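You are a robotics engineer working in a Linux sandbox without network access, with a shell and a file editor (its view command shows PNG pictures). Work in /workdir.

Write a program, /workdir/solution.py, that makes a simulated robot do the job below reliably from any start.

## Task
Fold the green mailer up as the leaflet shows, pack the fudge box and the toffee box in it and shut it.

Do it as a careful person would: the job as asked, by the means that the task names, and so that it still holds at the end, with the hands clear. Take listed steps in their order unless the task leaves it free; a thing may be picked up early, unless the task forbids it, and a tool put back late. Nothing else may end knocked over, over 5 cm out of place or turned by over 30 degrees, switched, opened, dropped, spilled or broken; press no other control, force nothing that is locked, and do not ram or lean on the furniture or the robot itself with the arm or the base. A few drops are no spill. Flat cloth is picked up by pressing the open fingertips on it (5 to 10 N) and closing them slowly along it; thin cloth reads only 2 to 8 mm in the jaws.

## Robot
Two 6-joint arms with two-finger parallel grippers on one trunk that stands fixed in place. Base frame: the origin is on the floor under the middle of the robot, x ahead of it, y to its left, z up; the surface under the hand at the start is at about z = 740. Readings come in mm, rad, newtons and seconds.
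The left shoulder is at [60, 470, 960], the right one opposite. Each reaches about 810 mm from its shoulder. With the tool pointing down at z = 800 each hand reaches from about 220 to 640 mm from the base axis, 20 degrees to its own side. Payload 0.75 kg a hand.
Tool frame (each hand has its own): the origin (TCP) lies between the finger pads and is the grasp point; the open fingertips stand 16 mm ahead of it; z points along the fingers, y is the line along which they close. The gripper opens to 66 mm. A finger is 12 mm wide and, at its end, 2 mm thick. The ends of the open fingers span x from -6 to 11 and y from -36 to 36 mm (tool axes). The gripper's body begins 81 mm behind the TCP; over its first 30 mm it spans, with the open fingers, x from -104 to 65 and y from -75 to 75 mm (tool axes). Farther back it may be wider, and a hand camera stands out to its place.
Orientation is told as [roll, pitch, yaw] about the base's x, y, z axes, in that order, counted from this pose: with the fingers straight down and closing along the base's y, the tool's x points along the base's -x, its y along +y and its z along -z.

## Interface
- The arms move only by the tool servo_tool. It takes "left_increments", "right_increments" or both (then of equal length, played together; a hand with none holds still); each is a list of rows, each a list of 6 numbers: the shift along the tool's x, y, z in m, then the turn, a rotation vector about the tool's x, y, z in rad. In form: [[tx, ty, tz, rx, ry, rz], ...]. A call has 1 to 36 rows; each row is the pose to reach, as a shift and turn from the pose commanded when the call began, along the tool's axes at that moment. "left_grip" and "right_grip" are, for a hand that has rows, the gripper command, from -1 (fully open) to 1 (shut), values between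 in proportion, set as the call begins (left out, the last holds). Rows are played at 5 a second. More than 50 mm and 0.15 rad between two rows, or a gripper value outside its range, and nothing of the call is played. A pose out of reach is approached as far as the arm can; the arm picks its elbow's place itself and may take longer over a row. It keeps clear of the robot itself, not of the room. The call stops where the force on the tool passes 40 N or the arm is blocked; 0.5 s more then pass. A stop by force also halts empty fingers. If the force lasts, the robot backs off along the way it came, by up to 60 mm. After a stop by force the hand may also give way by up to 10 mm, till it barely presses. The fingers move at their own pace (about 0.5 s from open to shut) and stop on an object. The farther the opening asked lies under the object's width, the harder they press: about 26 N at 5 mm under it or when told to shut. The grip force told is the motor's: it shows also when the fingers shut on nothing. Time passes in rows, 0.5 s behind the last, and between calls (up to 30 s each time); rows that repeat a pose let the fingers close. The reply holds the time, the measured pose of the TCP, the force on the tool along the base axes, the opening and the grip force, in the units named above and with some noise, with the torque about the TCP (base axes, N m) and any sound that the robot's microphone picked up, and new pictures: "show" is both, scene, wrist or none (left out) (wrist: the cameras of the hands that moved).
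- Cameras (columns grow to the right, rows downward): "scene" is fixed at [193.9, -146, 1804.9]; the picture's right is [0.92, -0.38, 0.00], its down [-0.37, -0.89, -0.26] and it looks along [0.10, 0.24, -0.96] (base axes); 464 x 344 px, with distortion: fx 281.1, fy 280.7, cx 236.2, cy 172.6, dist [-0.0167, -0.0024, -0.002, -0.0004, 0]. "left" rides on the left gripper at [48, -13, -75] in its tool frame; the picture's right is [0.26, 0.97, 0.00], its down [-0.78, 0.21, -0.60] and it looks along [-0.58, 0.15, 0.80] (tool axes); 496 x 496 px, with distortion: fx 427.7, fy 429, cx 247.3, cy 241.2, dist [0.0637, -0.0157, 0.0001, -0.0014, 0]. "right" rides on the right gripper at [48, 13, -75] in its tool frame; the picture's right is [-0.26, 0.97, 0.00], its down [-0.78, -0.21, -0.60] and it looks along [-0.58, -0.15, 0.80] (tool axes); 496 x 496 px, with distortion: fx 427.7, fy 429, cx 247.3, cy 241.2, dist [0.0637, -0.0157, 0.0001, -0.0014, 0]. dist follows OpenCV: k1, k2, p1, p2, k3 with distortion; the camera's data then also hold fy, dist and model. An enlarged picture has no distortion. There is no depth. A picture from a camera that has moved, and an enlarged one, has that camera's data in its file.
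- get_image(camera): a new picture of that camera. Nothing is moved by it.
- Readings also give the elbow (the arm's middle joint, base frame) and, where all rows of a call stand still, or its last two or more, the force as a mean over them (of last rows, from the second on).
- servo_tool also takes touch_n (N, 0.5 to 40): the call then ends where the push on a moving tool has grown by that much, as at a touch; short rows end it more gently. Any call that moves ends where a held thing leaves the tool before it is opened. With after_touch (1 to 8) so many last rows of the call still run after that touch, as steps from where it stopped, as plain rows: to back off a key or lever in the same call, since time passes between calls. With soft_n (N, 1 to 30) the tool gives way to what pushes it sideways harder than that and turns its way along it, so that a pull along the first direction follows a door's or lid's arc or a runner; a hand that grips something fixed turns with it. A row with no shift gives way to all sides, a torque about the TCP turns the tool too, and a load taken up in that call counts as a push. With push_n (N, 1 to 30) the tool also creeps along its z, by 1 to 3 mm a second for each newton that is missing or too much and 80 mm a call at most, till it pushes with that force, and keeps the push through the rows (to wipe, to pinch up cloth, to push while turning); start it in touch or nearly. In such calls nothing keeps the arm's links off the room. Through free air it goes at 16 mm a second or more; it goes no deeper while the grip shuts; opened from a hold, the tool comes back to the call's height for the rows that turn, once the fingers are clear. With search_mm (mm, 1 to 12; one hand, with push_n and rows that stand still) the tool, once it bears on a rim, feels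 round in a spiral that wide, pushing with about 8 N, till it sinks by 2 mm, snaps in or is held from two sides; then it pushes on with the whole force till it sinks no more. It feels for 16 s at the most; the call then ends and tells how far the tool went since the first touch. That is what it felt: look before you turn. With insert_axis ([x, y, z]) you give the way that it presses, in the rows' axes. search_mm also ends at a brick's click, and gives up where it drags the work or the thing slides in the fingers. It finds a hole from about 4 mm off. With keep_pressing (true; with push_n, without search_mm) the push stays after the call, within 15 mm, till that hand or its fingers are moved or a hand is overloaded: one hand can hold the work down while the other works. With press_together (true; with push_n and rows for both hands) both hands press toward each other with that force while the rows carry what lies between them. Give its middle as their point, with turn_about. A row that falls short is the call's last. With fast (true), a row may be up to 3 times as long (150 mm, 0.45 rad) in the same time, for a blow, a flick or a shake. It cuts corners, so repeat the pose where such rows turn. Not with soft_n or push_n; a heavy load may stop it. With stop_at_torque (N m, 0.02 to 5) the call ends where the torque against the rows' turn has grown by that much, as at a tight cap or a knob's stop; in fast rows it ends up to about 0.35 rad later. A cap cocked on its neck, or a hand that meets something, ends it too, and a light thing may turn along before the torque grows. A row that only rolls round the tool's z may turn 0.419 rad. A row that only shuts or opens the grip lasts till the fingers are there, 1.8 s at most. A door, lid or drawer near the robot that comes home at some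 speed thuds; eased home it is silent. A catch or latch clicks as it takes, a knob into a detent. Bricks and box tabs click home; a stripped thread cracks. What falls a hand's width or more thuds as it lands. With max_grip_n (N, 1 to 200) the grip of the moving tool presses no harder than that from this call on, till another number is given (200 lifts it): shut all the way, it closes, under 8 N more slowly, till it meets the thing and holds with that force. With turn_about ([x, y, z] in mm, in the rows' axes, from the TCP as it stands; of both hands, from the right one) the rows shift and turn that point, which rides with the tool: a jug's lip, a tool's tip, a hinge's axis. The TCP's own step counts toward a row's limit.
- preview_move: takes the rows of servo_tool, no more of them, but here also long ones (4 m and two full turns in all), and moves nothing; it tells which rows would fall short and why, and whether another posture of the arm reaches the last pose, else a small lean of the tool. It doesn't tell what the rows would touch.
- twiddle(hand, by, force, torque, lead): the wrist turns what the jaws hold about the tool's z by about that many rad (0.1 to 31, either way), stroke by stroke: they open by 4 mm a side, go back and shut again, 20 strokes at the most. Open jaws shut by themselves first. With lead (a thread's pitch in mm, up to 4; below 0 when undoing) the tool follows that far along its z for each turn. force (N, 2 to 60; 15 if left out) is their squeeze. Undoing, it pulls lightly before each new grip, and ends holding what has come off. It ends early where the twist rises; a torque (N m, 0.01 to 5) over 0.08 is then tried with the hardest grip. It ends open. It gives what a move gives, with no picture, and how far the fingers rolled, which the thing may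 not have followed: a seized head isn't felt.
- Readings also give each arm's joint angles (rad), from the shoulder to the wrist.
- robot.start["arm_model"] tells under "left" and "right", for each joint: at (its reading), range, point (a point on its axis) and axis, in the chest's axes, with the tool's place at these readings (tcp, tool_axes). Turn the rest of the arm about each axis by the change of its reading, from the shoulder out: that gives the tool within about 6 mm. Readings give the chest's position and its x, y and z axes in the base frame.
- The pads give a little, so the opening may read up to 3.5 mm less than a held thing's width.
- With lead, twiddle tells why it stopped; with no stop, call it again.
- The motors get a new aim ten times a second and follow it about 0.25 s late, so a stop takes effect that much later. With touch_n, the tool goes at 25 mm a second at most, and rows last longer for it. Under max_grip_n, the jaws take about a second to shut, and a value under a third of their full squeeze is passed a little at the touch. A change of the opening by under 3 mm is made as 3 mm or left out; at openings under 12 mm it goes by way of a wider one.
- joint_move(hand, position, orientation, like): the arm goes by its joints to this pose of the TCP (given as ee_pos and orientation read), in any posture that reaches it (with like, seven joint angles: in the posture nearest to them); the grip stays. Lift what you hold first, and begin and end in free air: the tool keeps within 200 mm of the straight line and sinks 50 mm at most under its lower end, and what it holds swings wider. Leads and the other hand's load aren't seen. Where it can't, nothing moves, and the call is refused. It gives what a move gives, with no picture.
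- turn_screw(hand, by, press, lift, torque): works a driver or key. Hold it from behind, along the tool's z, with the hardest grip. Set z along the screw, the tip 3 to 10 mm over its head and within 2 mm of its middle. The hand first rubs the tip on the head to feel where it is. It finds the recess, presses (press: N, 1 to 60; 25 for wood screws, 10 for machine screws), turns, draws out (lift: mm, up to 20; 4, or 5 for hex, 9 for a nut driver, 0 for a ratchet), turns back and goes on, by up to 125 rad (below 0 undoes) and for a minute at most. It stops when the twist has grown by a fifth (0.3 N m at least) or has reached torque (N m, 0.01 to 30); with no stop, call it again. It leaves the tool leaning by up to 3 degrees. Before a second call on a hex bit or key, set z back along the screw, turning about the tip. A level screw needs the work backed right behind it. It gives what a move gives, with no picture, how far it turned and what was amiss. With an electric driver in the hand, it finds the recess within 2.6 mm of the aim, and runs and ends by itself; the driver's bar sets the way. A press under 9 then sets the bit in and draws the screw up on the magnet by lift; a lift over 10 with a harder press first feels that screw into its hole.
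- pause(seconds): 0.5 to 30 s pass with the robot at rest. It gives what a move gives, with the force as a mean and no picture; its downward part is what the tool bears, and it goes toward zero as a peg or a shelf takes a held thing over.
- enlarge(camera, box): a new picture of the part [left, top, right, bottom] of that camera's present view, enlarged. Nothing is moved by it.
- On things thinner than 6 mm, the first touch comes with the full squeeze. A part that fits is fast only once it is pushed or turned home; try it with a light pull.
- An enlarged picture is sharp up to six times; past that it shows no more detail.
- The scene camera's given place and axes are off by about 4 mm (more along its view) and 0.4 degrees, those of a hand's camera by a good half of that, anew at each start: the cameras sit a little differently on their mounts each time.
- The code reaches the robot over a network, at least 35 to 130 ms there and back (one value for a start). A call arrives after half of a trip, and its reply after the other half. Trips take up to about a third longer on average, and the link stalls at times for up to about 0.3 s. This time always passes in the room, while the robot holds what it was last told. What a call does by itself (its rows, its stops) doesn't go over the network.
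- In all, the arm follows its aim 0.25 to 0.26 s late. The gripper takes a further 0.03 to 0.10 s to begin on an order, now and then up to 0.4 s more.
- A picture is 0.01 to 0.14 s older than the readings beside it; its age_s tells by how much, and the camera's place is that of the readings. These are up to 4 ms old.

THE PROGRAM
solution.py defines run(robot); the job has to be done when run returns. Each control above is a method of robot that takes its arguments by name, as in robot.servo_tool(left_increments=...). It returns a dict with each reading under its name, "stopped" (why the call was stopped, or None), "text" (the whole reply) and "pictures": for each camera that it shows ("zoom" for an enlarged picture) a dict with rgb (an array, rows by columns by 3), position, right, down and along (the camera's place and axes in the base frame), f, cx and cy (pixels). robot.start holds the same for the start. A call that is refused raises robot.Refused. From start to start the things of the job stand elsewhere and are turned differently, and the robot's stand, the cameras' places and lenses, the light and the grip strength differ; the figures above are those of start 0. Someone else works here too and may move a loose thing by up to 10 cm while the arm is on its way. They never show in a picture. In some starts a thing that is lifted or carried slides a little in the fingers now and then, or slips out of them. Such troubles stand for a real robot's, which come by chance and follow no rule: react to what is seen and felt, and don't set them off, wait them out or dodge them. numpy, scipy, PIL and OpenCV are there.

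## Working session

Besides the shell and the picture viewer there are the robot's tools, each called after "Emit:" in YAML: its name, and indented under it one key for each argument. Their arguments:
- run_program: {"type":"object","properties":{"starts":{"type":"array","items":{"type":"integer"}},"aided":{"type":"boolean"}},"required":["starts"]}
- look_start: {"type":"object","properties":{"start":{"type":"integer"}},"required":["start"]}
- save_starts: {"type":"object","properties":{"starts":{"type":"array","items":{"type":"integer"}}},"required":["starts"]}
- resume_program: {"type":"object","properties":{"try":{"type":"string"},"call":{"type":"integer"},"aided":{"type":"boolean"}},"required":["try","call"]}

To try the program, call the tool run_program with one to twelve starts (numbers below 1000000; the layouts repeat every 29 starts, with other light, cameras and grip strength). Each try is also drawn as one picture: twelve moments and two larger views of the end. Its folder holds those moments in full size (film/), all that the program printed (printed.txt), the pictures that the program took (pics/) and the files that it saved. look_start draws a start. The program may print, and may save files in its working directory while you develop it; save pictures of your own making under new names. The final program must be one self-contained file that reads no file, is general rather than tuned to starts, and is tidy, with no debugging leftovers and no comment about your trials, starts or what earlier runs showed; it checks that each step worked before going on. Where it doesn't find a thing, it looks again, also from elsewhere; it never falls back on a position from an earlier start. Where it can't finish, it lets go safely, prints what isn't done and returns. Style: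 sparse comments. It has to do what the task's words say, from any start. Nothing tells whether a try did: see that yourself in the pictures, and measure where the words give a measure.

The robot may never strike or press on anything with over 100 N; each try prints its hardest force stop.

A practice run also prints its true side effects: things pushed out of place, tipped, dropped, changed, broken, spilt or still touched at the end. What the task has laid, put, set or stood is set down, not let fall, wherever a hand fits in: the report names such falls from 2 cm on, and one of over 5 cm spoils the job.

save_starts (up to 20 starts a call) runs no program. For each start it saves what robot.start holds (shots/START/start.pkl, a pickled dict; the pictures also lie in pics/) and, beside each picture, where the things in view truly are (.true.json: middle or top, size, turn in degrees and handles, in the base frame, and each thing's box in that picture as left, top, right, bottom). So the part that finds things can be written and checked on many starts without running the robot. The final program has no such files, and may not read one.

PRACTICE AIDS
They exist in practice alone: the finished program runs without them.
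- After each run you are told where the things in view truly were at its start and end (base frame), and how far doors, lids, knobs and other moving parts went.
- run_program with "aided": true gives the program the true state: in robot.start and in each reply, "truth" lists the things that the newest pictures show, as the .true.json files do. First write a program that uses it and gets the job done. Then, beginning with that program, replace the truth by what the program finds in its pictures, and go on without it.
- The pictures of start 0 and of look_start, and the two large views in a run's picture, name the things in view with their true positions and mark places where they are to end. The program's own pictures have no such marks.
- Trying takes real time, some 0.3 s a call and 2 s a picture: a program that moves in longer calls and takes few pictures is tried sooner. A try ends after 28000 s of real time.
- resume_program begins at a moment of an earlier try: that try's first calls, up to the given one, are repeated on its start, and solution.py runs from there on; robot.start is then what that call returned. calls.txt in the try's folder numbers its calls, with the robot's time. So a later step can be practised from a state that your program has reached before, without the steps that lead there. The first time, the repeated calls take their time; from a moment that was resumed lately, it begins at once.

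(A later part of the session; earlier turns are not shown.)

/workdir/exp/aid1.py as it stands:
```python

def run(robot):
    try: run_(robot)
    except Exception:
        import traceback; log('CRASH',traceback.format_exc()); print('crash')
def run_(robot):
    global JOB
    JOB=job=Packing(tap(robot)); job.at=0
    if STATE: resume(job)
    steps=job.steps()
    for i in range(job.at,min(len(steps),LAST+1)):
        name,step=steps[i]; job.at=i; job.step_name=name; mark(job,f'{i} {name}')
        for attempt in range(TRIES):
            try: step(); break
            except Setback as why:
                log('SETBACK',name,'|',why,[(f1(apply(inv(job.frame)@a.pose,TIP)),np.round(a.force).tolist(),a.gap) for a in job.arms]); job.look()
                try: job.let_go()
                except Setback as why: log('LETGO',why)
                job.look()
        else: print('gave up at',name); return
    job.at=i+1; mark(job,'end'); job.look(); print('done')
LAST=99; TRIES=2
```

```bash
cd /workdir && cat src/c_model.py src/e_hands.py
```

```text
CARD = 2.6
FRONT_U, BACK_U, LID_U, TUCK_U = -66.5, 66.5, 135.6, 265.1
EAR_V, OUTER_V, TOP_V, INNER_V, WING_V = 105.0, 108.3, 177.4, 184.2, 96.8


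def mirrored(half):
    return half + [(u, -v) for u, v in half[::-1] if v]


def make_panels():
    """name: (parent, a point of the crease, its axis, outline), all in the flat blank."""
    panels = {
        "base": (None, None, None, mirrored([(BACK_U, OUTER_V), (FRONT_U, OUTER_V)])),
        "front": ("base", (FRONT_U, 0), (0, 1), mirrored(
            [(FRONT_U, 105.3), (-135.3, 105.3), (-135.3, 11), (-127.5, 7.8), (-124.3, 0)])),
        "back": ("base", (BACK_U, 0), (0, -1), mirrored([(LID_U, 105.3), (BACK_U, 105.3)])),
        "lid": ("back", (LID_U, 0), (0, -1), mirrored([(TUCK_U, 97.5), (LID_U, 97.5)])),
        "tuck": ("lid", (TUCK_U, 0), (0, -1), mirrored(
            [(327.3, 72), (325.8, 79.7), (321.4, 86.1), (315, 90.5), (307.3, 92), (TUCK_U, 92)])),
    }
    ear = [(133, EAR_V), (130.6, 142), (117.2, 166.9), (73.2, 166.9), (69.6, 163.4), (69.6, EAR_V)]
    for s, side in ((1, "left"), (-1, "right")):
        for name, parent, v, outline in (
                ("front ear", "front", EAR_V, [(-u, v) for u, v in ear]),
                ("back ear", "back", EAR_V, ear),
                ("outer", "base", OUTER_V, [(67.8, OUTER_V), (67.8, TOP_V), (-67.8, TOP_V), (-67.8, OUTER_V)]),
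                ("top", side + " outer", TOP_V, [(63.7, TOP_V), (63.4, INNER_V), (-63.4, INNER_V), (-63.7, TOP_V)]),
                ("inner", side + " top", INNER_V, [
                    (63.4, INNER_V), (60.7, 250.5), (47, 250.5), (45, 253.3), (25, 253.3), (23, 250.5), (-23, 250.5),
                    (-25, 253.3), (-45, 253.3), (-47, 250.5), (-60.7, 250.5), (-63.4, INNER_V)]),
                ("wing", "lid", WING_V, [
                    (257.9, WING_V), (236.9, 156.4), (192.5, 156.4), (177.8, 147), (163.6, 136.4), (153, 126.7),
                    (144.5, 116.6), (139.4, 106.7), (137.4, WING_V)])):
            panels[f"{side} {name}"] = (parent, (0, s * v), (s, 0), [(u, s * w) for u, w in outline])
    return panels


PANELS = make_panels()


def unfold(angles):
    """Where each panel is carried by the given crease angles, in the mailer's frame."""
    frames = {}
    for name, (parent, point, axis, _) in PANELS.items():
        if parent is None:
            frames[name] = np.eye(4)
        else:
            R, p = rot(np.radians(angles.get(name, 0.0)) * np.array([*axis, 0])), np.array([*point, CARD / 2])
            frames[name] = frames[parent] @ pose(p - R @ p, R)
    return frames




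BOXES = {"toffee": (105.0, 48.0, 20.0), "fudge": (120.0, 52.0, 22.0)}


MIRROR = np.diag([1.0, -1.0, 1.0, 1.0])
ASIDE = np.array([360.0, 250.0, TABLE + 145])
FLAT_PLACE, WORK_PLACE = on_table(288, 0, 0), on_table(402, 0, 0)
SIDEWAYS = rx(-90) @ DOWN


def hand(yaw, tilt=0, toward=90):
    """A hand that is turned by yaw and whose wrist leans by tilt toward a bearing."""
    return rz(toward) @ ry(tilt) @ rz(yaw - toward) @ DOWN


def finger(gap, which=1):
    return TIP + [0, which * gap / 2, 0]


def behind(T, mm):
    return T @ pose([0, 0, -mm])


def above(T, mm):
    return pose([0, 0, mm]) @ T


def between(x, xs, keys):
    return [np.interp(x, xs, column) for column in zip(*keys)]


def mirror(arm, T):
    return T if arm.side > 0 else MIRROR @ T @ MIRROR


def crease(name, side="left"):
    name = name.replace("_", " ")
    return name if name in PANELS else f"{side} {name}"


def panel(name, **angles):
    return unfold({crease(k): a for k, a in angles.items()})[crease(name)]


def sprung_back(folded, held=False):
    """About where a crease comes to rest after it was folded so far."""
    return max(0, (0.64 if held else 0.55) * (folded - 10))


class Flap:
    """A flap that a fingertip takes up by its cut edge."""

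    def __init__(self, creases, edge, outward, lean=np.eye(3)):
        self.creases, self.lean = creases, lean
        self.edge, self.outward = np.array([*edge, 0.0]), np.array([*outward, 0.0])
        self.bearing = np.degrees(np.arctan2(outward[1], outward[0]))

    def frame(self, a):
        return panel(self.creases[-1], **{name: a / len(self.creases) for name in self.creases})

    def touch(self, a, below=0, off=0, up=0, tilt=8):
        F, tilt = self.frame(a), np.interp(a, [70, 146], [tilt, 26])
        radial = F[:3, :3] @ self.outward
        p = apply(F, self.edge) + radial * off - below * (radial if a > 90 else np.array([0, 0, 1]))
        p[2] = max(p[2], 0) + up
        return at(p, self.lean @ hand(self.bearing - 90, tilt, self.bearing), finger(OPEN))

    def force(self, a, inward, along):
        R = self.frame(a)[:3, :3]
        return R[:, 2] * along - R @ self.outward * inward


class Hands(Sight):
    """Moves in the mailer's frame. Poses are those of the left hand; the right one takes their mirror image."""

    def __init__(self, robot):
        super().__init__(robot)
        self.holding = {}

    def own(self, arm, T):
        return self.frame @ mirror(arm, T)

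    def angle(self, arm, name):
        return self.angles[crease(name, arm.name)]

    def check(self, arm, **expected):
        self.look({crease(name, arm.name): a for name, a in expected.items()})

    def go(self, arm, *poses, **options):
        self.move({arm: [self.own(arm, T) for T in poses]}, **options)

    def swing(self, arm, *poses, **options):
        self.travel({arm: [self.own(arm, T) for T in poses]}, **options)

    def reach(self, arm, *poses, **options):
        """Goes to the poses by way of the arm's own side, where there is room to turn."""
        poses = [self.own(arm, T) for T in poses]
        out = ASIDE * [1, arm.side, 1]
        self.travel({arm: [at(out, arm.goal[:3, :3]), at(out, poses[0][:3, :3])] + poses}, **options)

    def pushing(self, arm, T, force):
        force = self.frame[:3, :3] @ (np.array(force) * [1, arm.side, 1])
        return mirror(arm, inv(self.frame) @ arm.bearing(self.own(arm, T), force))

    def pinch(self, arm, what):
        self.fingers(arm, 0)
        if arm.gap < 0.8:
            raise Setback(f"missed the {what}")

    def make_sure_unmoved(self):
        before = self.frame
        self.look()
        if norm(self.frame[:3, 3] - before[:3, 3]) > 12 or abs(yaw_of(inv(before) @ self.frame)) > 6:
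            raise Setback("the mailer was moved")

    def press_down(self, spots, force):
        """Sets shut fingertips on {arm: pose} and leans on them."""
        self.move({a: [self.own(a, behind(T, 22)), self.own(a, above(T, 6))] for a, T in spots.items()}, gap=0)
        self.move({a: [self.own(a, above(T, -1.5))] for a, T in spots.items()}, step=4, rest=1)
        self.move({a: [a.bearing(a.pose, [0, 0, -force])] for a in spots}, rest=1)
        self.holding.update(spots)

    def hold(self, arm, spot, force=16):
        """Holds the mailer down with this hand, unless it does so there already."""
        if np.array_equal(self.holding.get(arm), spot):
            return
        over = behind(spot, (105 - spot[2, 3]) / -spot[2, 2])
        nearby = arm in self.holding and abs(arm.ik(self.own(arm, over))[5] - arm.joints[5]) < 1
        self.lift_off(arm)
        if nearby:
            self.swing(arm, over)
        else:
            self.reach(arm, over, gap=0)
        self.make_sure_unmoved()
        self.press_down({arm: spot}, force)

    def lift_off(self, *arms):
        arms = [arm for arm in arms if self.holding.pop(arm, None) is not None]
        if arms:
            self.move({a: [a.pose, above(a.pose, 8)] for a in arms}, step=8)
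            self.move({a: [behind(a.goal, (TABLE + 125 - a.goal[2, 3]) / -a.goal[2, 2])] for a in arms})

    def stand_aside(self, *arms):
        self.lift_off(*arms)
        view = at(ASIDE, hand(-95, 15))
        self.travel({a: [at(ASIDE * [1, a.side, 1], a.goal[:3, :3]), mirror(a, view)] for a in arms})

    def let_go(self):
        """Frees both hands from wherever they are."""
        holding, self.holding = self.holding, {}
        for arm in sorted(self.arms, key=lambda a: a in holding):
            for back in (15, 45):
                try:
                    self.move({arm: [arm.pose]}, gap=0 if arm in holding else arm.gap + 14, rest=2, max_grip_n=200)
                    self.move({arm: [behind(arm.pose, back)]}, step=10)
                except Setback:
                    continue
            self.move({arm: [above(arm.goal, max(0, TABLE + 150 - arm.goal[2, 3]))]}, step=20)
        self.stand_aside(*self.arms)

    def take_up(self, arm, flap, upto):
        """Slides a fingertip along the table against a flap's edge and lifts it by friction."""
        def sliding(off):
            return self.pushing(arm, flap.touch(0, 0, off, 0, 5), -2.5 * flap.outward - [0, 0, 3])

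        def lifting(a, down=0):
            return self.pushing(arm, felt @ flap.touch(a, 0, 0, 0, 5), flap.force(a, 9, min(2, a / 6)) - [0, 0, down])

        self.go(arm, flap.touch(0, 0, 14, 20, 5), flap.touch(0, 0, 8, 7, 5), gap=OPEN)
        self.go(arm, flap.touch(0, 0, 8, -2, 5), *map(sliding, (7, 4, 1, -2, -4)), step=4, rest=1)
        stands = mirror(arm, inv(self.frame) @ arm.pose)
        felt = pose(apply(stands, finger(OPEN)) - apply(flap.touch(0, 0, 0, 0, 5), finger(OPEN)))
        self.go(arm, lifting(0, 3), lifting(0), *map(lifting, (3, 6, 9)), step=4)
        self.go(arm, *map(lifting, np.linspace(14, upto, 5)), step=7)
        self.go(arm, pose(flap.outward * 12) @ flap.touch(upto), flap.touch(sprung_back(upto), 0, 25, 25), step=15)

    def pry(self, arm, flap, start, upto, along, wait=0):
        """Folds a flap that stands off the table further over, with a finger under its edge."""
        def push(a):
            drive = along * min(1, (a - start) / 12) * (1 + max(0, a - 60) / 90)
            return self.pushing(arm, flap.touch(a, 8), flap.force(a, np.interp(a, [110, 150], [4, 0]), drive))

        self.go(arm, flap.touch(start, 8, 14, 20), flap.touch(start, 8, 9, 7), gap=OPEN)
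        self.go(arm, flap.touch(start, 8, 6), flap.touch(start, 8, -0.5), step=3)
        self.go(arm, *map(push, np.linspace(start + 10, upto, int((upto - start) / 8))), step=7)
        if wait:
            self.wait(wait)
        way_back = [flap.touch(a, 8) for a in np.arange(upto - 12, 70, -15)] if upto > 100 else []
        last = 68 if way_back else upto
        self.go(arm, *way_back, pose(flap.outward * 12) @ flap.touch(last, 8),
                pose(flap.outward * 10) @ flap.touch(min(last, sprung_back(upto, wait)), 0, 15, 25), step=15)
```

```bash
cd /workdir && cat src/f_fold.py
```

```text
ON_LID = at([205, 60, CARD], hand(-30, 20, 110))
ON_BASE = at([-6, 44, CARD], hand(90, 13, 140))
BESIDE_WING = at([-10, 30, CARD], hand(90, 6, 140))
BESIDE_EARS = at([-3, 49, CARD], hand(-185, 15, 123))
ON_FRONT_WALL = at([-77, 43, CARD], hand(-88, 25, 155))
NEAR_FRONT = at([-16, 54, CARD], hand(-178, 22, 95))
NEAR_BACK = at([32, 75, CARD], hand(-180, 17, 186))


class Folding(Hands):
    def slide_to(self, place):
        """Slides the mailer, while its side flaps lie flat, to where both arms can work on it."""
        for _ in range(5):
            off = inv(place) @ self.frame
            if abs(off[0, 3]) < 9 and abs(off[1, 3]) < 12 and abs(yaw_of(off)) < 4:
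                return
            yaw = yaw_of(self.frame)
            upright = {a: rz(-yaw * a.side) @ hand(-165, 12, 45) for a in self.arms}
            if norm(off[:2, 3]) > 45:
                arm = self.left if off[1, 3] > 0 else self.right
                spots = {arm: at([40, 50, CARD], upright[arm])}
                way = [on_table(place[0, 3], self.frame[1, 3], yaw), on_table(*place[:2, 3], yaw)]
            else:
                spots = {a: at([52, 160, CARD], upright[a]) for a in self.arms}
                way = [place]
            self.stand_aside(*self.arms)
            self.travel({a: [self.own(a, above(T, 80))] for a, T in spots.items()}, gap=0)
            self.make_sure_unmoved()
            self.press_down(spots, 11)
            self.drag(way, 11)
            self.stand_aside(*spots)
            self.look()
        raise Setback("the mailer does not slide into place")

    def drag(self, way, force):
        start, paths = self.frame, {arm: [] for arm in self.holding}
        for end in way:
            n = int(max(norm(end[:3, 3] - self.frame[:3, 3]) / 20, abs(yaw_of(inv(self.frame) @ end)) / 5)) + 1
            last = self.frame
            for frame in [blend(last, end, (i + 1) / n) for i in range(n)]:
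                for arm, spot in self.holding.items():
                    tip = apply(mirror(arm, spot), TIP)
                    ahead = apply(end, tip) - apply(frame, tip)
                    T = at(apply(frame, tip), (start @ mirror(arm, spot))[:3, :3])
                    paths[arm].append(arm.bearing(T, 0.4 * force * ahead / max(norm(ahead), 5) - [0, 0, force]))
            self.frame = end
        self.move(paths, step=20, rest=1)

    def back_wall(self):
        """Takes up a wing of the lid and, holding that, turns the lid and the back wall over."""
        arm, holder = self.left, self.right
        wing = Flap(["wing"], (212, 156.4), (0, 1))

        def grasp(wall, e, lag=0):
            return panel("wing", back=wall + lag, lid=-2 * lag, wing=e) @ at(
                [215, WING_V + 30, CARD / 2], rz(-18) @ SIDEWAYS @ rz(180))

        if self.angles["back"] < 12:
            self.slide_to(FLAT_PLACE)
            if self.angle(arm, "wing") < 20:
                self.hold(holder, ON_LID, 18)
                self.reach(arm, wing.touch(0, 0, 25, 50), gap=OPEN)
                self.take_up(arm, wing, 30)
                self.pry(arm, wing, 4, 70, 2)
                self.check(arm, wing=32)
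                if self.angle(arm, "wing") < 20:
                    raise Setback("the wing stays flat")
        spot = [-46, 75, CARD]
        first, last = at(spot, hand(-70, 19, 20)), at(spot, hand(-70, 36, 178))
        self.hold(holder, first if self.frame[0, 3] < 350 else last, 12)
        wall, e = self.angles["back"], max(self.angle(arm, "wing"), 40 - self.angles["back"])
        self.swing(arm, at([212, 210, 100 + wall], hand(90, 20)), behind(grasp(wall, e), 55), gap=40)
        self.settle(arm)
        self.go(arm, grasp(wall, e))
        self.pinch(arm, "wing")
        self.go(arm, *[grasp(a, e * max(0, 1 - (a - wall) / 50)) for a in np.linspace(wall, 65, 12)], step=20)
        self.look({"back": 62, "left wing": 0})
        start, paths = self.frame, {arm: [], holder: []}
        for s in np.linspace(0, 1, 9)[1:]:
            self.frame = blend(start, pose([10, 0, 0]) @ WORK_PLACE, s)
            paths[arm].append(self.own(arm, grasp(65, 0)))
            paths[holder].append(self.own(holder, self.pushing(
                holder, blend(self.holding[holder], last, s * s), [5 * (s < 1), 0, -10])))
        self.move(paths, step=20)
        self.look()
        self.go(arm, *[grasp(a, 0) for a in range(73, 123, 7)], step=20)
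        del self.holding[holder]
        self.move({holder: [holder.pose, behind(holder.pose, 15)]})
        self.go(holder, at([-80, 135, 48], last[:3, :3]), at([-90, 230, 70], hand(-60, 20, 150)))
        over = [grasp(a, *between(a, [100, 125, 156], [(0, 0), (0, 8), (-14, 14)])) for a in np.linspace(96, 157, 9)]
        self.go(arm, *over[4:], step=20)
        self.wait(14)
        self.go(arm, *over[::-1], step=20)
        self.look({"back": 92, "lid": 3, "left back ear": -4, "right back ear": -4})
        if self.angles["front"] < 8:
            self.tip_forward(arm, grasp(92, 0, 4))
        self.fingers(arm, 43)
        self.go(arm, behind(over[0], 60))
        self.look({"back": 86})
        if self.angles["back"] < 76:
            raise Setback("the back wall does not stand")

    def tip_forward(self, arm, grasp):
        """Breaks in the front crease by tipping the base up while the front wall is held flat."""
        def tipped(*angles):
            self.go(arm, *[inv(panel("front", front=a)) @ grasp for a in angles], step=20)

        self.hold(self.other(arm), ON_FRONT_WALL, 17)
        tipped(8, 16, 24, 32, 38, 43, 36, 28, 20)
        self.lift_off(self.other(arm))
        tipped(13, 6, 0)
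        self.stand_aside(self.other(arm))
        self.angles["front"] = 15

    def front_wall(self):
        arm, holder = self.left, self.right
        wall = Flap(["front"], (-135.3, 26), (-1, 0), rx(-12))
        self.reach(arm, at([-120, 120, 110], hand(90, 10, 180)), wall.touch(0, 0, 15, 90), gap=OPEN)
        if self.angles["front"] < 35:
            self.hold(holder, NEAR_FRONT)
            if self.angles["front"] < 6:
                self.take_up(arm, wall, 30)
            self.pry(arm, wall, max(4, self.angles["front"] - 4), 90, 4)
            self.check(arm, front=43)
            if self.angles["front"] < 25:
                raise Setback("the front wall stays flat")
        self.hold(holder, NEAR_BACK)
        for upto in (142, 147):
            self.pry(arm, wall, self.angles["front"] - 4, upto, 4, wait=14)
            self.look({"front": 86, "left front ear": -4, "right front ear": -4})
            if self.angles["front"] > 82:
                break
        self.go(arm, at([-120, 120, 110], hand(90, 10, 180)))
        if self.angles["front"] < 76:
            raise Setback("the front wall does not stand")

    def back_ear(self, arm):
        self.stand_aside(arm)
        self.hold(self.other(arm), BESIDE_EARS)
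        wall = self.angles["back"]
        leans = [(-103, 58, 73), (-114, 54, 76), (-102, 51, 83), (-55, 24, 132), (-62, 25, 160)]

        def push(a, r=53, up=0):
            p = apply(panel("back ear", back=wall, back_ear=a), [BACK_U + 25, EAR_V + r, -5])
            return at(p + [0, 0, up], hand(*between(a, [0, 35, 65, 100, 147], leans)))

        start = min(self.angle(arm, "back ear"), 0) - 22
        self.swing(arm, push(start, 120, 70), gap=0)
        self.go(arm, push(start, 85, 15), push(start))
        self.go(arm, *[push(a) for a in np.linspace(start + 12, 146, 14)], step=12)
        self.wait(10)
        self.go(arm, *[push(a) for a in (131, 119, 107, 95)], at([0, 135, 45], hand(-70, 28, 120)),
                at([-10, 180, 120], hand(-70, 20, 120)), step=20)
        self.check(arm, back_ear=86, back=wall - 5)
        if self.angle(arm, "back ear") < 70:
            raise Setback("a back ear is not folded")

    def front_ear(self, arm):
        self.hold(self.other(arm), BESIDE_EARS)
        wall, start = self.angles["front"], self.angle(arm, "front ear")

        def grasp(a):
            return panel("front ear", front=wall, front_ear=a) @ at(
                [FRONT_U - 43, EAR_V + 45, CARD / 2], np.array([[0, 0, 1], [-1, 0, 0], [0, -1, 0]]) @ ry(-6))

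        self.swing(arm, behind(grasp(start), 70), gap=36)
        self.go(arm, grasp(start))
        self.pinch(arm, "front ear")
        self.go(arm, *[grasp(a) for a in np.linspace(start, 148, 13)[1:]], step=12)
        self.wait(10)
        self.go(arm, grasp(130), grasp(110), grasp(90))
        self.fingers(arm, 20)
        self.go(arm, behind(grasp(90), 70))
        self.check(arm, front_ear=86)
        if self.angle(arm, "front ear") < 70:
            raise Setback("a front ear is not folded")

    def right_back_wall(self):
        """Folding the back ears makes the back wall lean out. This sets it upright by one of them."""
        arm, wall, ear = self.right, self.angles["back"], self.angles["right back ear"]

        def grasp(a):
            p = apply(panel("back ear", back=a, back_ear=ear), [BACK_U + 44, EAR_V + 40, CARD / 2])
            return at(p, hand(-180, 16 + a - wall, 180))

        if wall > 82:
            return
        self.hold(self.left, BESIDE_EARS)
        self.swing(arm, behind(grasp(wall), 60), gap=33)
        self.go(arm, grasp(wall))
        self.pinch(arm, "back ear")
        self.go(arm, grasp((wall + 93) / 2), grasp(93), self.pushing(arm, grasp(93), [-2, 0, -6]), step=5, rest=2)
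        self.go(arm, grasp(91), step=5)
        self.fingers(arm, 20)
        self.go(arm, behind(grasp(91), 60))
        self.look({"back": 86})
        if self.angles["back"] < 79:
            raise Setback("the back wall leans out")

    def lid_back(self):
        """Bends the lid backward, out of the hands' way."""
        arm = self.left

        def push(a, off=0):
            return at(apply(panel("lid", back=88, lid=a), [LID_U + 95, 45, CARD + off]), hand(0, 45, 150))

        self.stand_aside(arm)
        self.hold(self.right, ON_BASE)
        self.reach(arm, at([-20, 120, 150], hand(0, 20, 150)), push(5, 25), gap=0)
        self.go(arm, *[push(a) for a in (5, -10, -25, -40, -52, -60)], step=12)
        self.go(arm, push(-35), push(0), at([-20, 120, 150], hand(0, 20, 150)))
        self.look({"back": 87, "lid": -23})
        if self.angles["lid"] > -15:
            raise Setback("the lid does not lean back")

    def curl_side(self, arm):
        """Breaks in the creases of a side flap, so that it stands curled toward the box."""
        edge = Flap(["top", "inner"], (-10, 250.5), (0, 1))

        def scoop(v, z, gap=OPEN):
            return at([-38, v, z], hand(0, 50) @ ry(-10), finger(gap))

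        def under(a, r, gap=OPEN):
            return scoop(TOP_V + r * cos(a) + 1.3 * sin(a), 1.3 + r * sin(a) - 1.3 * cos(a), gap)

        def grasp(outer, curl):
            return panel("inner", outer=outer, top=curl - 15, inner=15) @ at(
                [-38, INNER_V + 46, CARD / 2], SIDEWAYS @ ry(-10))

        self.reach(arm, edge.touch(0, 0, 15, 80), gap=OPEN)
        if self.angle(arm, "top") + self.angle(arm, "inner") < 7:
            self.take_up(arm, edge, 42)
            self.check(arm, top=6, inner=6)
            if self.angle(arm, "top") + self.angle(arm, "inner") < 5:
                raise Setback("a side flap stays flat")
        self.go(arm, scoop(278, 35), scoop(262, 12))
        self.go(arm, scoop(256, 3.5), scoop(241, 3.5), step=4)
        self.go(arm, under(8, 64), under(20, 65), under(32, 63), under(38, 52), step=7)
        self.go(arm, under(38, 52, 33), gap=33, step=8)
        self.go(arm, grasp(10, 28), gap=0, step=8, rest=2)
        if arm.gap < 0.8:
            raise Setback("missed the side flap")
        for outer, curl, force in ((12, 45, 8), (14, 62, 8), (16, 82, 6), (18, 108, 3)):
            self.go(arm, self.pushing(arm, grasp(outer, curl), [0, -force * cos(outer), -force * sin(outer)]),
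                    step=8, turn=5)
        self.go(arm, grasp(30, 95), grasp(45, 82), grasp(58, 70), step=12)
        self.go(arm, grasp(45, 68), grasp(30, 66), step=15)
        self.fingers(arm, 33)
        self.go(arm, behind(grasp(30, 66), 54))
        self.check(arm, outer=27, top=45, inner=15)

    def side_wall(self, arm):
        """Rolls a side flap over the ears and presses its tabs into the slots."""
        def astride(v, z, tilt, gap=OPEN, which=-1):
            return at([-28, v, z], hand(0, tilt) @ ry(-12), finger(gap, which))

        def outside(z, gap, tilt=0, v=109.8):
            return astride(v, z, tilt, gap, 1)

        self.stand_aside(arm)
        self.hold(self.other(arm), ON_BASE)
        if self.angle(arm, "outer") < 15 or self.angle(arm, "top") < 25:
            self.curl_side(arm)
        self.swing(arm, astride(215, 130, 45), astride(205, 88, 52), gap=OPEN)
        self.go(arm, astride(150, 92, 50), astride(117, 92, 45), astride(104, 81, 40), astride(101, 70, 35),
                step=10, turn=4)
        self.wait(10)
        self.go(arm, astride(80, 73, 28), astride(60, 72, 20), astride(47, 69, 13), outside(55, OPEN, v=111.8),
                step=10, turn=4)
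        self.clicks = 0
        for gap, z, then in ((66, 46, 57), (57, 35, 47), (47, 26, 37), (37, 19, 30), (30, 13, 24)):
            self.go(arm, outside(z, then), gap=gap, step=5)
        self.go(arm, outside(11, 14), gap=0, rest=3)
        for _ in range(3):
            if arm.gap > 10:
                self.go(arm, outside(11, arm.gap, 10), outside(11, 9, 10), outside(11, 9), turn=4, rest=1)
        self.go(arm, astride(105, 14, 0, 0), astride(105, 85, 0, 0), gap=30)
        self.go(arm, astride(102.5, 80, 0, 0), gap=0, rest=1)
        top = astride(102.5, 72, 0, 0)
        self.go(arm, top, step=4)
        self.go(arm, self.pushing(arm, top, [0, 0, -12]), step=5, rest=2)
        self.go(arm, top, astride(125, 110, 0, 0))
        self.check(arm, outer=90, top=85, inner=95)
        if self.angle(arm, "outer") < 82:
            raise Setback("a side wall is not locked")

    def tuck(self):
        arm = self.left
        self.stand_aside(arm)
        self.hold(self.right, ON_BASE)
        wall, lid, start = (self.angles[name] for name in ("back", "lid", "tuck"))

        def grasp(a):
            return panel("tuck", back=wall, lid=lid, tuck=a) @ at(
                [TUCK_U + 35, 72, CARD / 2], rz(-30) @ SIDEWAYS @ rz(180))

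        self.swing(arm, at([20, 230, 190], hand(100, 40)), behind(grasp(start), 70), gap=43)
        self.go(arm, grasp(start), step=15)
        self.pinch(arm, "tuck flap")
        self.go(arm, *[grasp(a) for a in np.linspace(start, 132, 13)[1:]], step=15)
        self.wait(10)
        self.go(arm, *[grasp(a) for a in (118, 105, 91, 78)], step=15)
        self.fingers(arm, 33)
        self.go(arm, behind(grasp(78), 70))
        self.check(arm, tuck=77, lid=lid)
        if self.angles["tuck"] < 60:
            raise Setback("the tuck flap is not bent")

    def wing(self, arm):
        """Pushes a wing over with one finger and squeezes it against the lid with both."""
        if arm is self.right:
            self.stand_aside(arm)
        self.hold(self.other(arm), BESIDE_WING)
        wall, lid, R = self.angles["back"], self.angles["lid"], rz(-25) @ SIDEWAYS
        F = panel("lid", back=wall, lid=lid)

        def touch(a, r=48, give=0):
            p = [LID_U + 54, WING_V + r * cos(a) + 1.3 * sin(a), 1.3 + r * sin(a) - 1.3 * cos(a)]
            return panel("lid", back=wall, lid=lid + give) @ at(p, R, finger(OPEN, -1))

        def push(a):
            force = F[:3, :3] @ [0, -sin(a), cos(a)] * np.interp(a, [-10, 15], [0, 5])
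            return self.pushing(arm, touch(a, give=np.interp(a, [-10, 20, 60, 90, 120], [0, 10, 10, 5, 0])), force)

        self.swing(arm, touch(-15, 120), gap=OPEN)
        self.go(arm, touch(-20, 75), touch(-20), step=15)
        self.go(arm, *[push(a) for a in np.linspace(-10, 125, 16)], step=10)
        for gap in (40, 21):
            self.go(arm, F @ at([LID_U + 54, WING_V - 40, -1], R, finger(gap)), gap=gap, step=8, rest=1)
        self.wait(10)
        self.go(arm, touch(130), gap=OPEN, step=8)
        self.go(arm, touch(110), touch(90), touch(70), touch(50, 70), touch(20, 120), step=15)
        self.check(arm, wing=88, lid=lid)
        if self.angle(arm, "wing") < 75:
            raise Setback("a wing is not bent")
```

```bash
cd /workdir && cat src/g_pack.py exp/stub.py; cat mk2.sh lg3.sh
```

```text
ON_SIDE_WALL = at([5, 103.5, 71], hand(0, 40))
PARKING_X, PARKING_Y, CLEAR_Y = 385.0, 450.0, 385.0


class Packing(Folding):
    def pick(self, name, off_centre=0):
        """Takes a sweets box by its long sides. Returns the arm."""
        box = self.find_box(name)
        for _ in range(4):
            arm = self.left if box[1, 3] > self.frame[1, 3] else self.right
            grasps = [box @ at([0, 0, 7], hand(yaw), TIP - [off_centre, 0, 0]) for yaw in (0, 180)]
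            grasp = min(grasps, key=lambda T: abs(arm.ik(T)[5]))
            self.travel({arm: [above(grasp, 130), above(grasp, 50)]}, gap=OPEN)
            seen, box = box, self.find_box(name, arm)
            if norm(box[:3, 3] - seen[:3, 3]) < 12 and abs(wrap(yaw_of(inv(seen) @ box), 180)) < 10:
                break
            self.move({arm: [above(grasp, 130)]})
        else:
            raise Setback(f"the {name} box keeps moving")
        box = box @ pose([0, 0, 0], rz(180 * round(yaw_of(inv(box) @ seen) / 180)))
        grasp = box @ inv(seen) @ grasp
        self.move({arm: [above(grasp, 28)]})
        self.settle(arm)
        self.move({arm: [grasp]}, step=10)
        self.move({arm: [grasp]}, gap=0, rest=5, max_grip_n=12)
        self.still_held(arm, name)
        return arm

    def still_held(self, arm, name):
        if abs(arm.gap + 1 - BOXES[name][1]) > 4:
            raise Setback(f"the {name} box is not in the fingers")

    def park(self, name):
        """Sets a sweets box aside if it lies where the mailer is to be folded."""
        box = self.find_box(name)
        length, width, _ = BOXES[name]
        if abs(box[1, 3]) - np.abs(box[1, :2]) @ [length / 2, width / 2] > CLEAR_Y:
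            return
        arm = self.pick(name)
        held = arm.goal
        place = at([PARKING_X, arm.side * max(PARKING_Y, abs(box[1, 3])), TABLE + 6], hand(0))
        self.move({arm: [above(held, 12)]}, step=6)
        self.move({arm: [blend(above(held, 12), above(place, 12), s) for s in (0.5, 1)]}, step=20)
        self.move({arm: [place]}, step=6)
        self.fingers(arm, OPEN, max_grip_n=200)
        self.move({arm: [above(place, 120)]})

    def bring(self, name, off_centre=0):
        self.stand_aside(*self.arms)
        arm = self.pick(name, off_centre)
        self.move({arm: [above(arm.goal, 15)]}, step=8)
        self.swing(arm, at([-30, 230, 25], hand(-90)))
        self.still_held(arm, name)
        self.make_sure_unmoved()
        self.go(arm, at([-40, 210, 100], hand(-90)))
        return arm

    def pack_back(self, name):
        """Leans the first box, so that the hand stays clear of the lid, and sets it by the back wall."""
        def edge(u, z):
            return at([u, 32, z], hand(-90, 18, 180), TIP + [0, -BOXES[name][1] / 2, 7])

        arm = self.bring(name)
        self.go(arm, edge(-40, 95), edge(-20, 85), edge(0, 50), edge(10, 22), step=20)
        self.go(arm, edge(12, 1.5), step=6, rest=1)
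        self.still_held(arm, name)
        self.go(arm, edge(10, 2.5), gap=BOXES[name][1] + 9, rest=2, max_grip_n=200)
        self.go(arm, edge(0, 30), step=10)
        self.go(arm, edge(-20, 90), edge(-45, 110))
        self.make_sure_packed(name, arm)

    def pack_front(self, name):
        def middle(u, z):
            return at([u, 33, z], hand(-90, 3, 0))

        arm = self.bring(name, 8)
        self.go(arm, middle(-40, 100), middle(-30, 90), middle(-24, 45), step=20)
        self.go(arm, middle(-21, 28), middle(-16, 9), step=5, rest=1)
        self.still_held(arm, name)
        self.go(arm, middle(-14, 9), gap=BOXES[name][1] + 7, rest=2, max_grip_n=200)
        self.go(arm, middle(-16, 36), step=10)
        self.go(arm, middle(-40, 115))
        self.make_sure_packed(name, arm)

    def make_sure_packed(self, name, arm):
        self.look()
        self.find_box(name, arm)

    def lower_lid(self, arm):
        """Pushes the lid forward until its wings are in the box."""
        def push(a, force=1):
            r, turn, lean = between(a, [-21, 0, 15, 35, 62], [
                (14, -50, 30), (28, -46, 36), (32, -38, 42), (34, -20, 44), (34, 7, 44)])
            T = at(apply(panel("lid", back=90.5, lid=a), [TUCK_U - r, 58, 0]),
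                   ry(-turn) @ rx(lean - 90) @ rz(-90) @ DOWN, finger(OPEN))
            normal, down = np.interp(a, [-21, 0], [1, 3.5]), np.interp(a, [-21, 0, 40], [0, 2, 0])
            return self.pushing(arm, T, force * np.array([-normal * cos(a), 0, -normal * sin(a) - down]))

        start = self.angles["lid"]
        self.reach(arm, behind(push(start, 0), 90), gap=OPEN)
        self.go(arm, push(start, 0) @ pose([0, 4, -15]))
        self.go(arm, push(start, 0) @ pose([0, 4, 0]), step=5)
        self.go(arm, *[push(a) for a in np.linspace(start, 62, 15)[1:]], step=8, turn=5)
        self.go(arm, *[push(a, 0) for a in (55, 45, 35, 28)], step=10, turn=5)
        self.go(arm, behind(push(28, 0), 90))
        self.look({"lid": 35, "tuck": self.angles["tuck"]})

    def tuck_in(self, arm):
        """With one finger on the lid and one on the tuck flap, steers the flap behind the front wall."""
        on_tuck, on_lid = 38, 48

        def span(tuck):
            return np.sqrt(on_tuck**2 + on_lid**2 + 2 * on_tuck * on_lid * cos(tuck))

        def press(lid, turn, gap):
            return at(apply(panel("lid", back=90.5, lid=lid), [TUCK_U - on_lid, 50, 0]),
                      ry(-turn) @ rx(-48) @ rz(90) @ DOWN, finger(gap, -1))

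        def astride(lid, tuck):
            return press(lid, lid - 90 + np.degrees(np.arcsin(on_tuck * sin(tuck) / span(tuck))), span(tuck))

        def push(lid, tuck):
            bend, close = 5 * min(1, (tuck - tuck_0) / 30), 5 * min(1, (lid - lid_0) / 12)
            a = lid + tuck - 90
            return self.pushing(arm, astride(lid, tuck),
                                [bend * sin(a) - close * cos(lid), 0, -bend * cos(a) - close * sin(lid)])

        lid_0, tuck_0 = self.angles["lid"], min(self.angles["tuck"], 90)
        self.reach(arm, behind(astride(lid_0, tuck_0), 80), gap=OPEN)
        self.go(arm, behind(astride(lid_0, tuck_0), 15))
        self.go(arm, astride(lid_0, tuck_0), step=5)
        stages = np.array([(lid_0, tuck_0), (min(lid_0 + 6, 50), 98), (54, 116), (62, 118), (69, 118)])
        for a, b in zip(stages, stages[1:]):
            self.go(arm, *[push(*(a + (b - a) * s / 3)) for s in (1, 2, 3)], gap=span(b[1]), step=6, turn=4)
        self.go(arm, self.pushing(arm, press(70, 8, span(118)), [-2, 0, -6]), step=6, turn=5)
        for lid, turn in ((73, 3), (81, 0), (90, 0), (92, 0)):
            self.go(arm, self.pushing(arm, press(lid, turn, OPEN), [0, 0, -9]), gap=OPEN, step=6, turn=5)
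        self.go(arm, press(90, 0, OPEN), above(press(90, 0, OPEN), 90), step=8)
        self.look({"lid": 90, "tuck": 90})

    def shut(self):
        arm = self.left
        self.hold(self.right, ON_SIDE_WALL, 13)
        if self.angles["lid"] < 25:
            self.lower_lid(arm)
        self.tuck_in(arm)
        if self.angles["lid"] < 84:
            raise Setback("the lid is not shut")
        self.stand_aside(*self.arms)

    def prepare(self):
        self.calibrate()
        for name in BOXES:
            self.park(name)
        self.stand_aside(*self.arms)
        self.look()
        self.slide_to(FLAT_PLACE)
        self.calibrate()

    def steps(self):
        left, right = self.arms
        return [
            ("laying out the work", self.prepare),
            ("the back wall", self.back_wall),
            ("the front wall", self.front_wall),
            ("the left back ear", lambda: self.back_ear(left)),
            ("the left front ear", lambda: self.front_ear(left)),
            ("the right back ear", lambda: self.back_ear(right)),
            ("the right front ear", lambda: self.front_ear(right)),
            ("setting the back wall upright", self.right_back_wall),
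            ("the right side wall", lambda: self.side_wall(right)),
            ("leaning the lid back", self.lid_back),
            ("the left side wall", lambda: self.side_wall(left)),
            ("the tuck flap", self.tuck),
            ("the left wing", lambda: self.wing(left)),
            ("the right wing", lambda: self.wing(right)),
            ("packing the toffee box", lambda: self.pack_back("toffee")),
            ("packing the fudge box", lambda: self.pack_front("fudge")),
            ("shutting the lid", self.shut),
        ]

exec_flat=1
HALF=[(327.3,0),(327.3,72),(325.8,79.7),(321.4,86.1),(315,90.5),(307.3,92),(265.1,92),(265.1,97.5),(257.9,97.5),(236.9,156.4),(192.5,156.4),(177.8,147),(163.6,136.4),(153,126.7),(144.5,116.6),(139.4,106.7),(137.4,97.5),(135,97.5),(135,105.3),(133,105.3),(130.6,142),(117.2,166.9),(73.2,166.9),(69.6,163.4),(69.6,105.3),(67.3,105.3),(67.8,112),(67.8,177.6),(63.7,177.6),(60.7,250.5),(-60.7,250.5),(-63.7,177.6),(-67.8,177.6),(-67.8,112),(-67.3,105.3),(-69.6,105.3),(-69.6,163.4),(-73.2,166.9),(-117.2,166.9),(-130.6,142),(-133,105.3),(-135.3,105.3),(-135.3,11),(-127.5,7.8),(-124.3,0)]
def blank_sdf(k=2):
    m=np.zeros((700*k,700*k),np.uint8)
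    def fill(P,c): cv2.fillPoly(m,[np.round(((np.array(P)+[250,350])[:,::-1]*k)*16).astype(np.int32)],c,shift=4)
    fill(HALF+[(u,-v) for u,v in HALF[::-1]],1)
    for a in (1,-1):
        for b in (1,-1): fill([(21.4*a,99.4*b),(48.4*a,99.4*b),(48.4*a,103.6*b),(21.4*a,103.6*b)],0)
    d=cv2.distanceTransform(1-m,cv2.DIST_L2,0)-cv2.distanceTransform(m,cv2.DIST_L2,0)
    return (d-0.5*np.sign(d)+0.5)/k
def rays(p,uv):
    uv=np.asarray(uv,float).reshape(-1,2)
    K=np.array([[p['f'],0,p['cx']],[0,p.get('fy',p['f']),p['cy']],[0,0,1]])
    xy=cv2.undistortPoints(uv[:,None],K,np.asarray(p.get('dist',np.zeros(5)),float))[:,0]
    return np.c_[xy,np.ones(len(xy))]
def camT(p):
    U,_,V=np.linalg.svd(np.stack([p['right'],p['down'],p['along']],1)); return pose(p['position'],U@V)
from scipy.ndimage import map_coordinates
from scipy.optimize import least_squares
SDF=blank_sdf()
def edge_rays(p,most=500):
    im=cv2.GaussianBlur(p['rgb'],(0,0),0.8).astype(float); s=im.sum(2)+20
    g=(im[...,1]-im[...,0])/s; G=(g>0.04).astype(np.uint8)
    wood=((im[...,0]-im[...,2])/s>0.05)&(g<0)
    e=(G>0)&(cv2.erode(G,np.ones((3,3)))==0)&(cv2.dilate(wood.astype(np.uint8),np.ones((5,5)))>0)
    y,x=np.nonzero(e); k=max(1,len(x)//most)
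    return rays(p,np.c_[x,y][::k]) if len(x) else []
def flat_res(C,r,sc):
    d=r@C[:3,:3].T; P=C[:3,3]+d*((2.2-C[2,3])/d[:,2])[:,None]
    f=map_coordinates(SDF,[(P[:,0]+250)*2,(P[:,1]+350)*2],order=1,mode='nearest')+0.3
    return np.sign(f)*np.sqrt(np.log1p((f/sc)**2))*sc

class Sight(Motion):
    def __init__(self,robot):
        super().__init__(robot); self.angles={n:0. for n in PANELS if n!='base'}; self.frame=on_table(290,0,0); self.scene=robot.start.get('pictures',{}).get('scene'); self.seen=False
    def zoom(self,P,margin=50):
        p=self.scene; q=apply(inv(camT(p)),P); xy=q[:,:2]/q[:,2:]*p['f']+[p['cx'],p['cy']]; m=margin*p['f']/q[:,2].mean()
        lo=np.maximum(xy.min(0)-m,0); hi=np.minimum(xy.max(0)+m,p['rgb'].shape[1::-1])
        return self.robot.enlarge(camera='scene',box=[int(x) for x in (*lo,*hi)])['pictures']['zoom']
    def look(self,expected={}):
        n0=TAP.n; self.angles.update(expected); pics={}
        if not self.seen:
            pics['scene']=self.robot.get_image(camera='scene')['pictures']['scene']; M,_=true_state(TAP.T); self.frame=M; self.seen=True
        Fr=unfold(self.angles); pics['zoom']=self.zoom(np.vstack([apply(self.frame@Fr[n],np.c_[p[3],np.zeros(len(p[3]))]) for n,p in PANELS.items()]))
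        for a in self.arms: pics[a.name]=self.robot.get_image(camera=a.name)['pictures'][a.name]
        M,A=true_state(record(self,'look',pics,n0,expected=dict(expected)))
        if M is not None: self.frame=M
        self.angles.update(A); log('  ',fmt(M,A))
    def find_box(self,name,arm=None):
        n0=TAP.n; pics={}
        if arm is None: pics['scene']=self.robot.get_image(camera='scene')['pictures']['scene']
        else: pics[arm.name]=self.robot.get_image(camera=arm.name)['pictures'][arm.name]
        x=TAP.T.get(name+' box')
        if x: pics['zoom']=self.zoom(np.array([x['centre']],float),130)
        record(self,'box',pics,n0,box=name); x=TAP.T[name+' box']; log('  ',name,x['centre'],x['yaw'],x.get('tilt'),'fresh' if x['n']>n0 else 'OLD',f1(apply(inv(self.frame),x['centre'])[:2]))
        return on_table(*x['centre'][:2],x['yaw'])
    def calibrate(self):
        self.look(); V=[]; M=self.frame; C=on_table(np.clip(M[0,3],285,310),np.clip(M[1,3],-50,50),0)
        for p,R in (([0,150,110],DOWN),([90,200,90],rz(50)@DOWN),([20,170,100],rx(-40)@DOWN),([120,140,120],rz(-60)@rx(-10)@DOWN),([-20,190,100],rz(15)@rx(-35)@ry(20)@DOWN),([160,130,130],ry(-15)@DOWN)):
            n0=TAP.n; self.move({a:[C@mirror(a,pose(p,R))] for a in self.arms},step=40,turn=8,rest=1,show='wrist',gap=OPEN); record(self,'cal',self.reply['pictures'],n0)
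            for i,a in enumerate(self.arms):
                pic=self.reply['pictures'][a.name]; V.append((i,a.joints,inv(a.reading)@camT(pic),edge_rays(pic,250)))
        self.look()
        if norm(M[:3,3]-self.frame[:3,3])>3: log('MOVED during calibration'); return self.calibrate()
        sig=np.r_[10,10,3,[1,1,1,2,2,4,2,2,2,.3,.3,.3]*2]
        def res(z,sc):
            I=inv(M@pose([z[0],z[1],0],rz(z[2]))); out=[z/sig*sc*.7]
            for i,q,X,e in V:
                y=z[3+12*i:15+12*i]
                if len(e): out.append(flat_res(I@self.arms[i].fk(q+np.radians(y[:6]))@X@pose(y[6:9],rot(np.radians(y[9:]))),e,sc))
            return np.concatenate(out)
        z=np.zeros(27)
        for sc in (15,6,2,1): o=least_squares(res,z,args=(sc,),max_nfev=25,x_scale=sig); z=o.x
        log('cal',f1(z[:3]),f1(z[3:9]),f1(z[15:21]),round(np.median(np.abs(o.fun)),2))
        for i,a in enumerate(self.arms):
            y=z[3+12*i:15+12*i]; q=a.ik(a.goal)-a.offsets; a.offsets=np.radians(y[:6]); a.mount=pose(y[6:9],rot(np.radians(y[9:]))); a.goal=a.fk(q+a.offsets)
#!/bin/bash
# mk2.sh SIGHTFILE "python tail" [run call]
cd /workdir; cat src/a_*.py src/b_*.py src/c_*.py exp/aid0.py $1 src/e_*.py src/f_*.py src/g_*.py exp/aid1.py > solution.py; echo -e "$2" >> solution.py
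if [ -n "$3" ]; then python3 - $3 $4 >> solution.py <<'P'
import sys,pickle,glob
f=open(glob.glob(f'runs/{sys.argv[1]}*/states.pkl')[0],'rb'); n=int(sys.argv[2]); best=None
try:
    while 1:
        s=pickle.load(f)
        if s['n']==n: best=s
except EOFError: pass
assert best
print('STATE=',repr(pickle.dumps(best)))
P
fi
python3 -c "exec(open('solution.py').read())"
#!/bin/bash
# lg3.sh RUN [start] [from MARK index] [width]
for d in /workdir/runs/$1_start${2:-*}; do echo "== $d"; awk -v m="MARK ${3:-0} " 'index($0,m){p=1} p' $d/log.txt | cut -c1-${4:-170}; done
```

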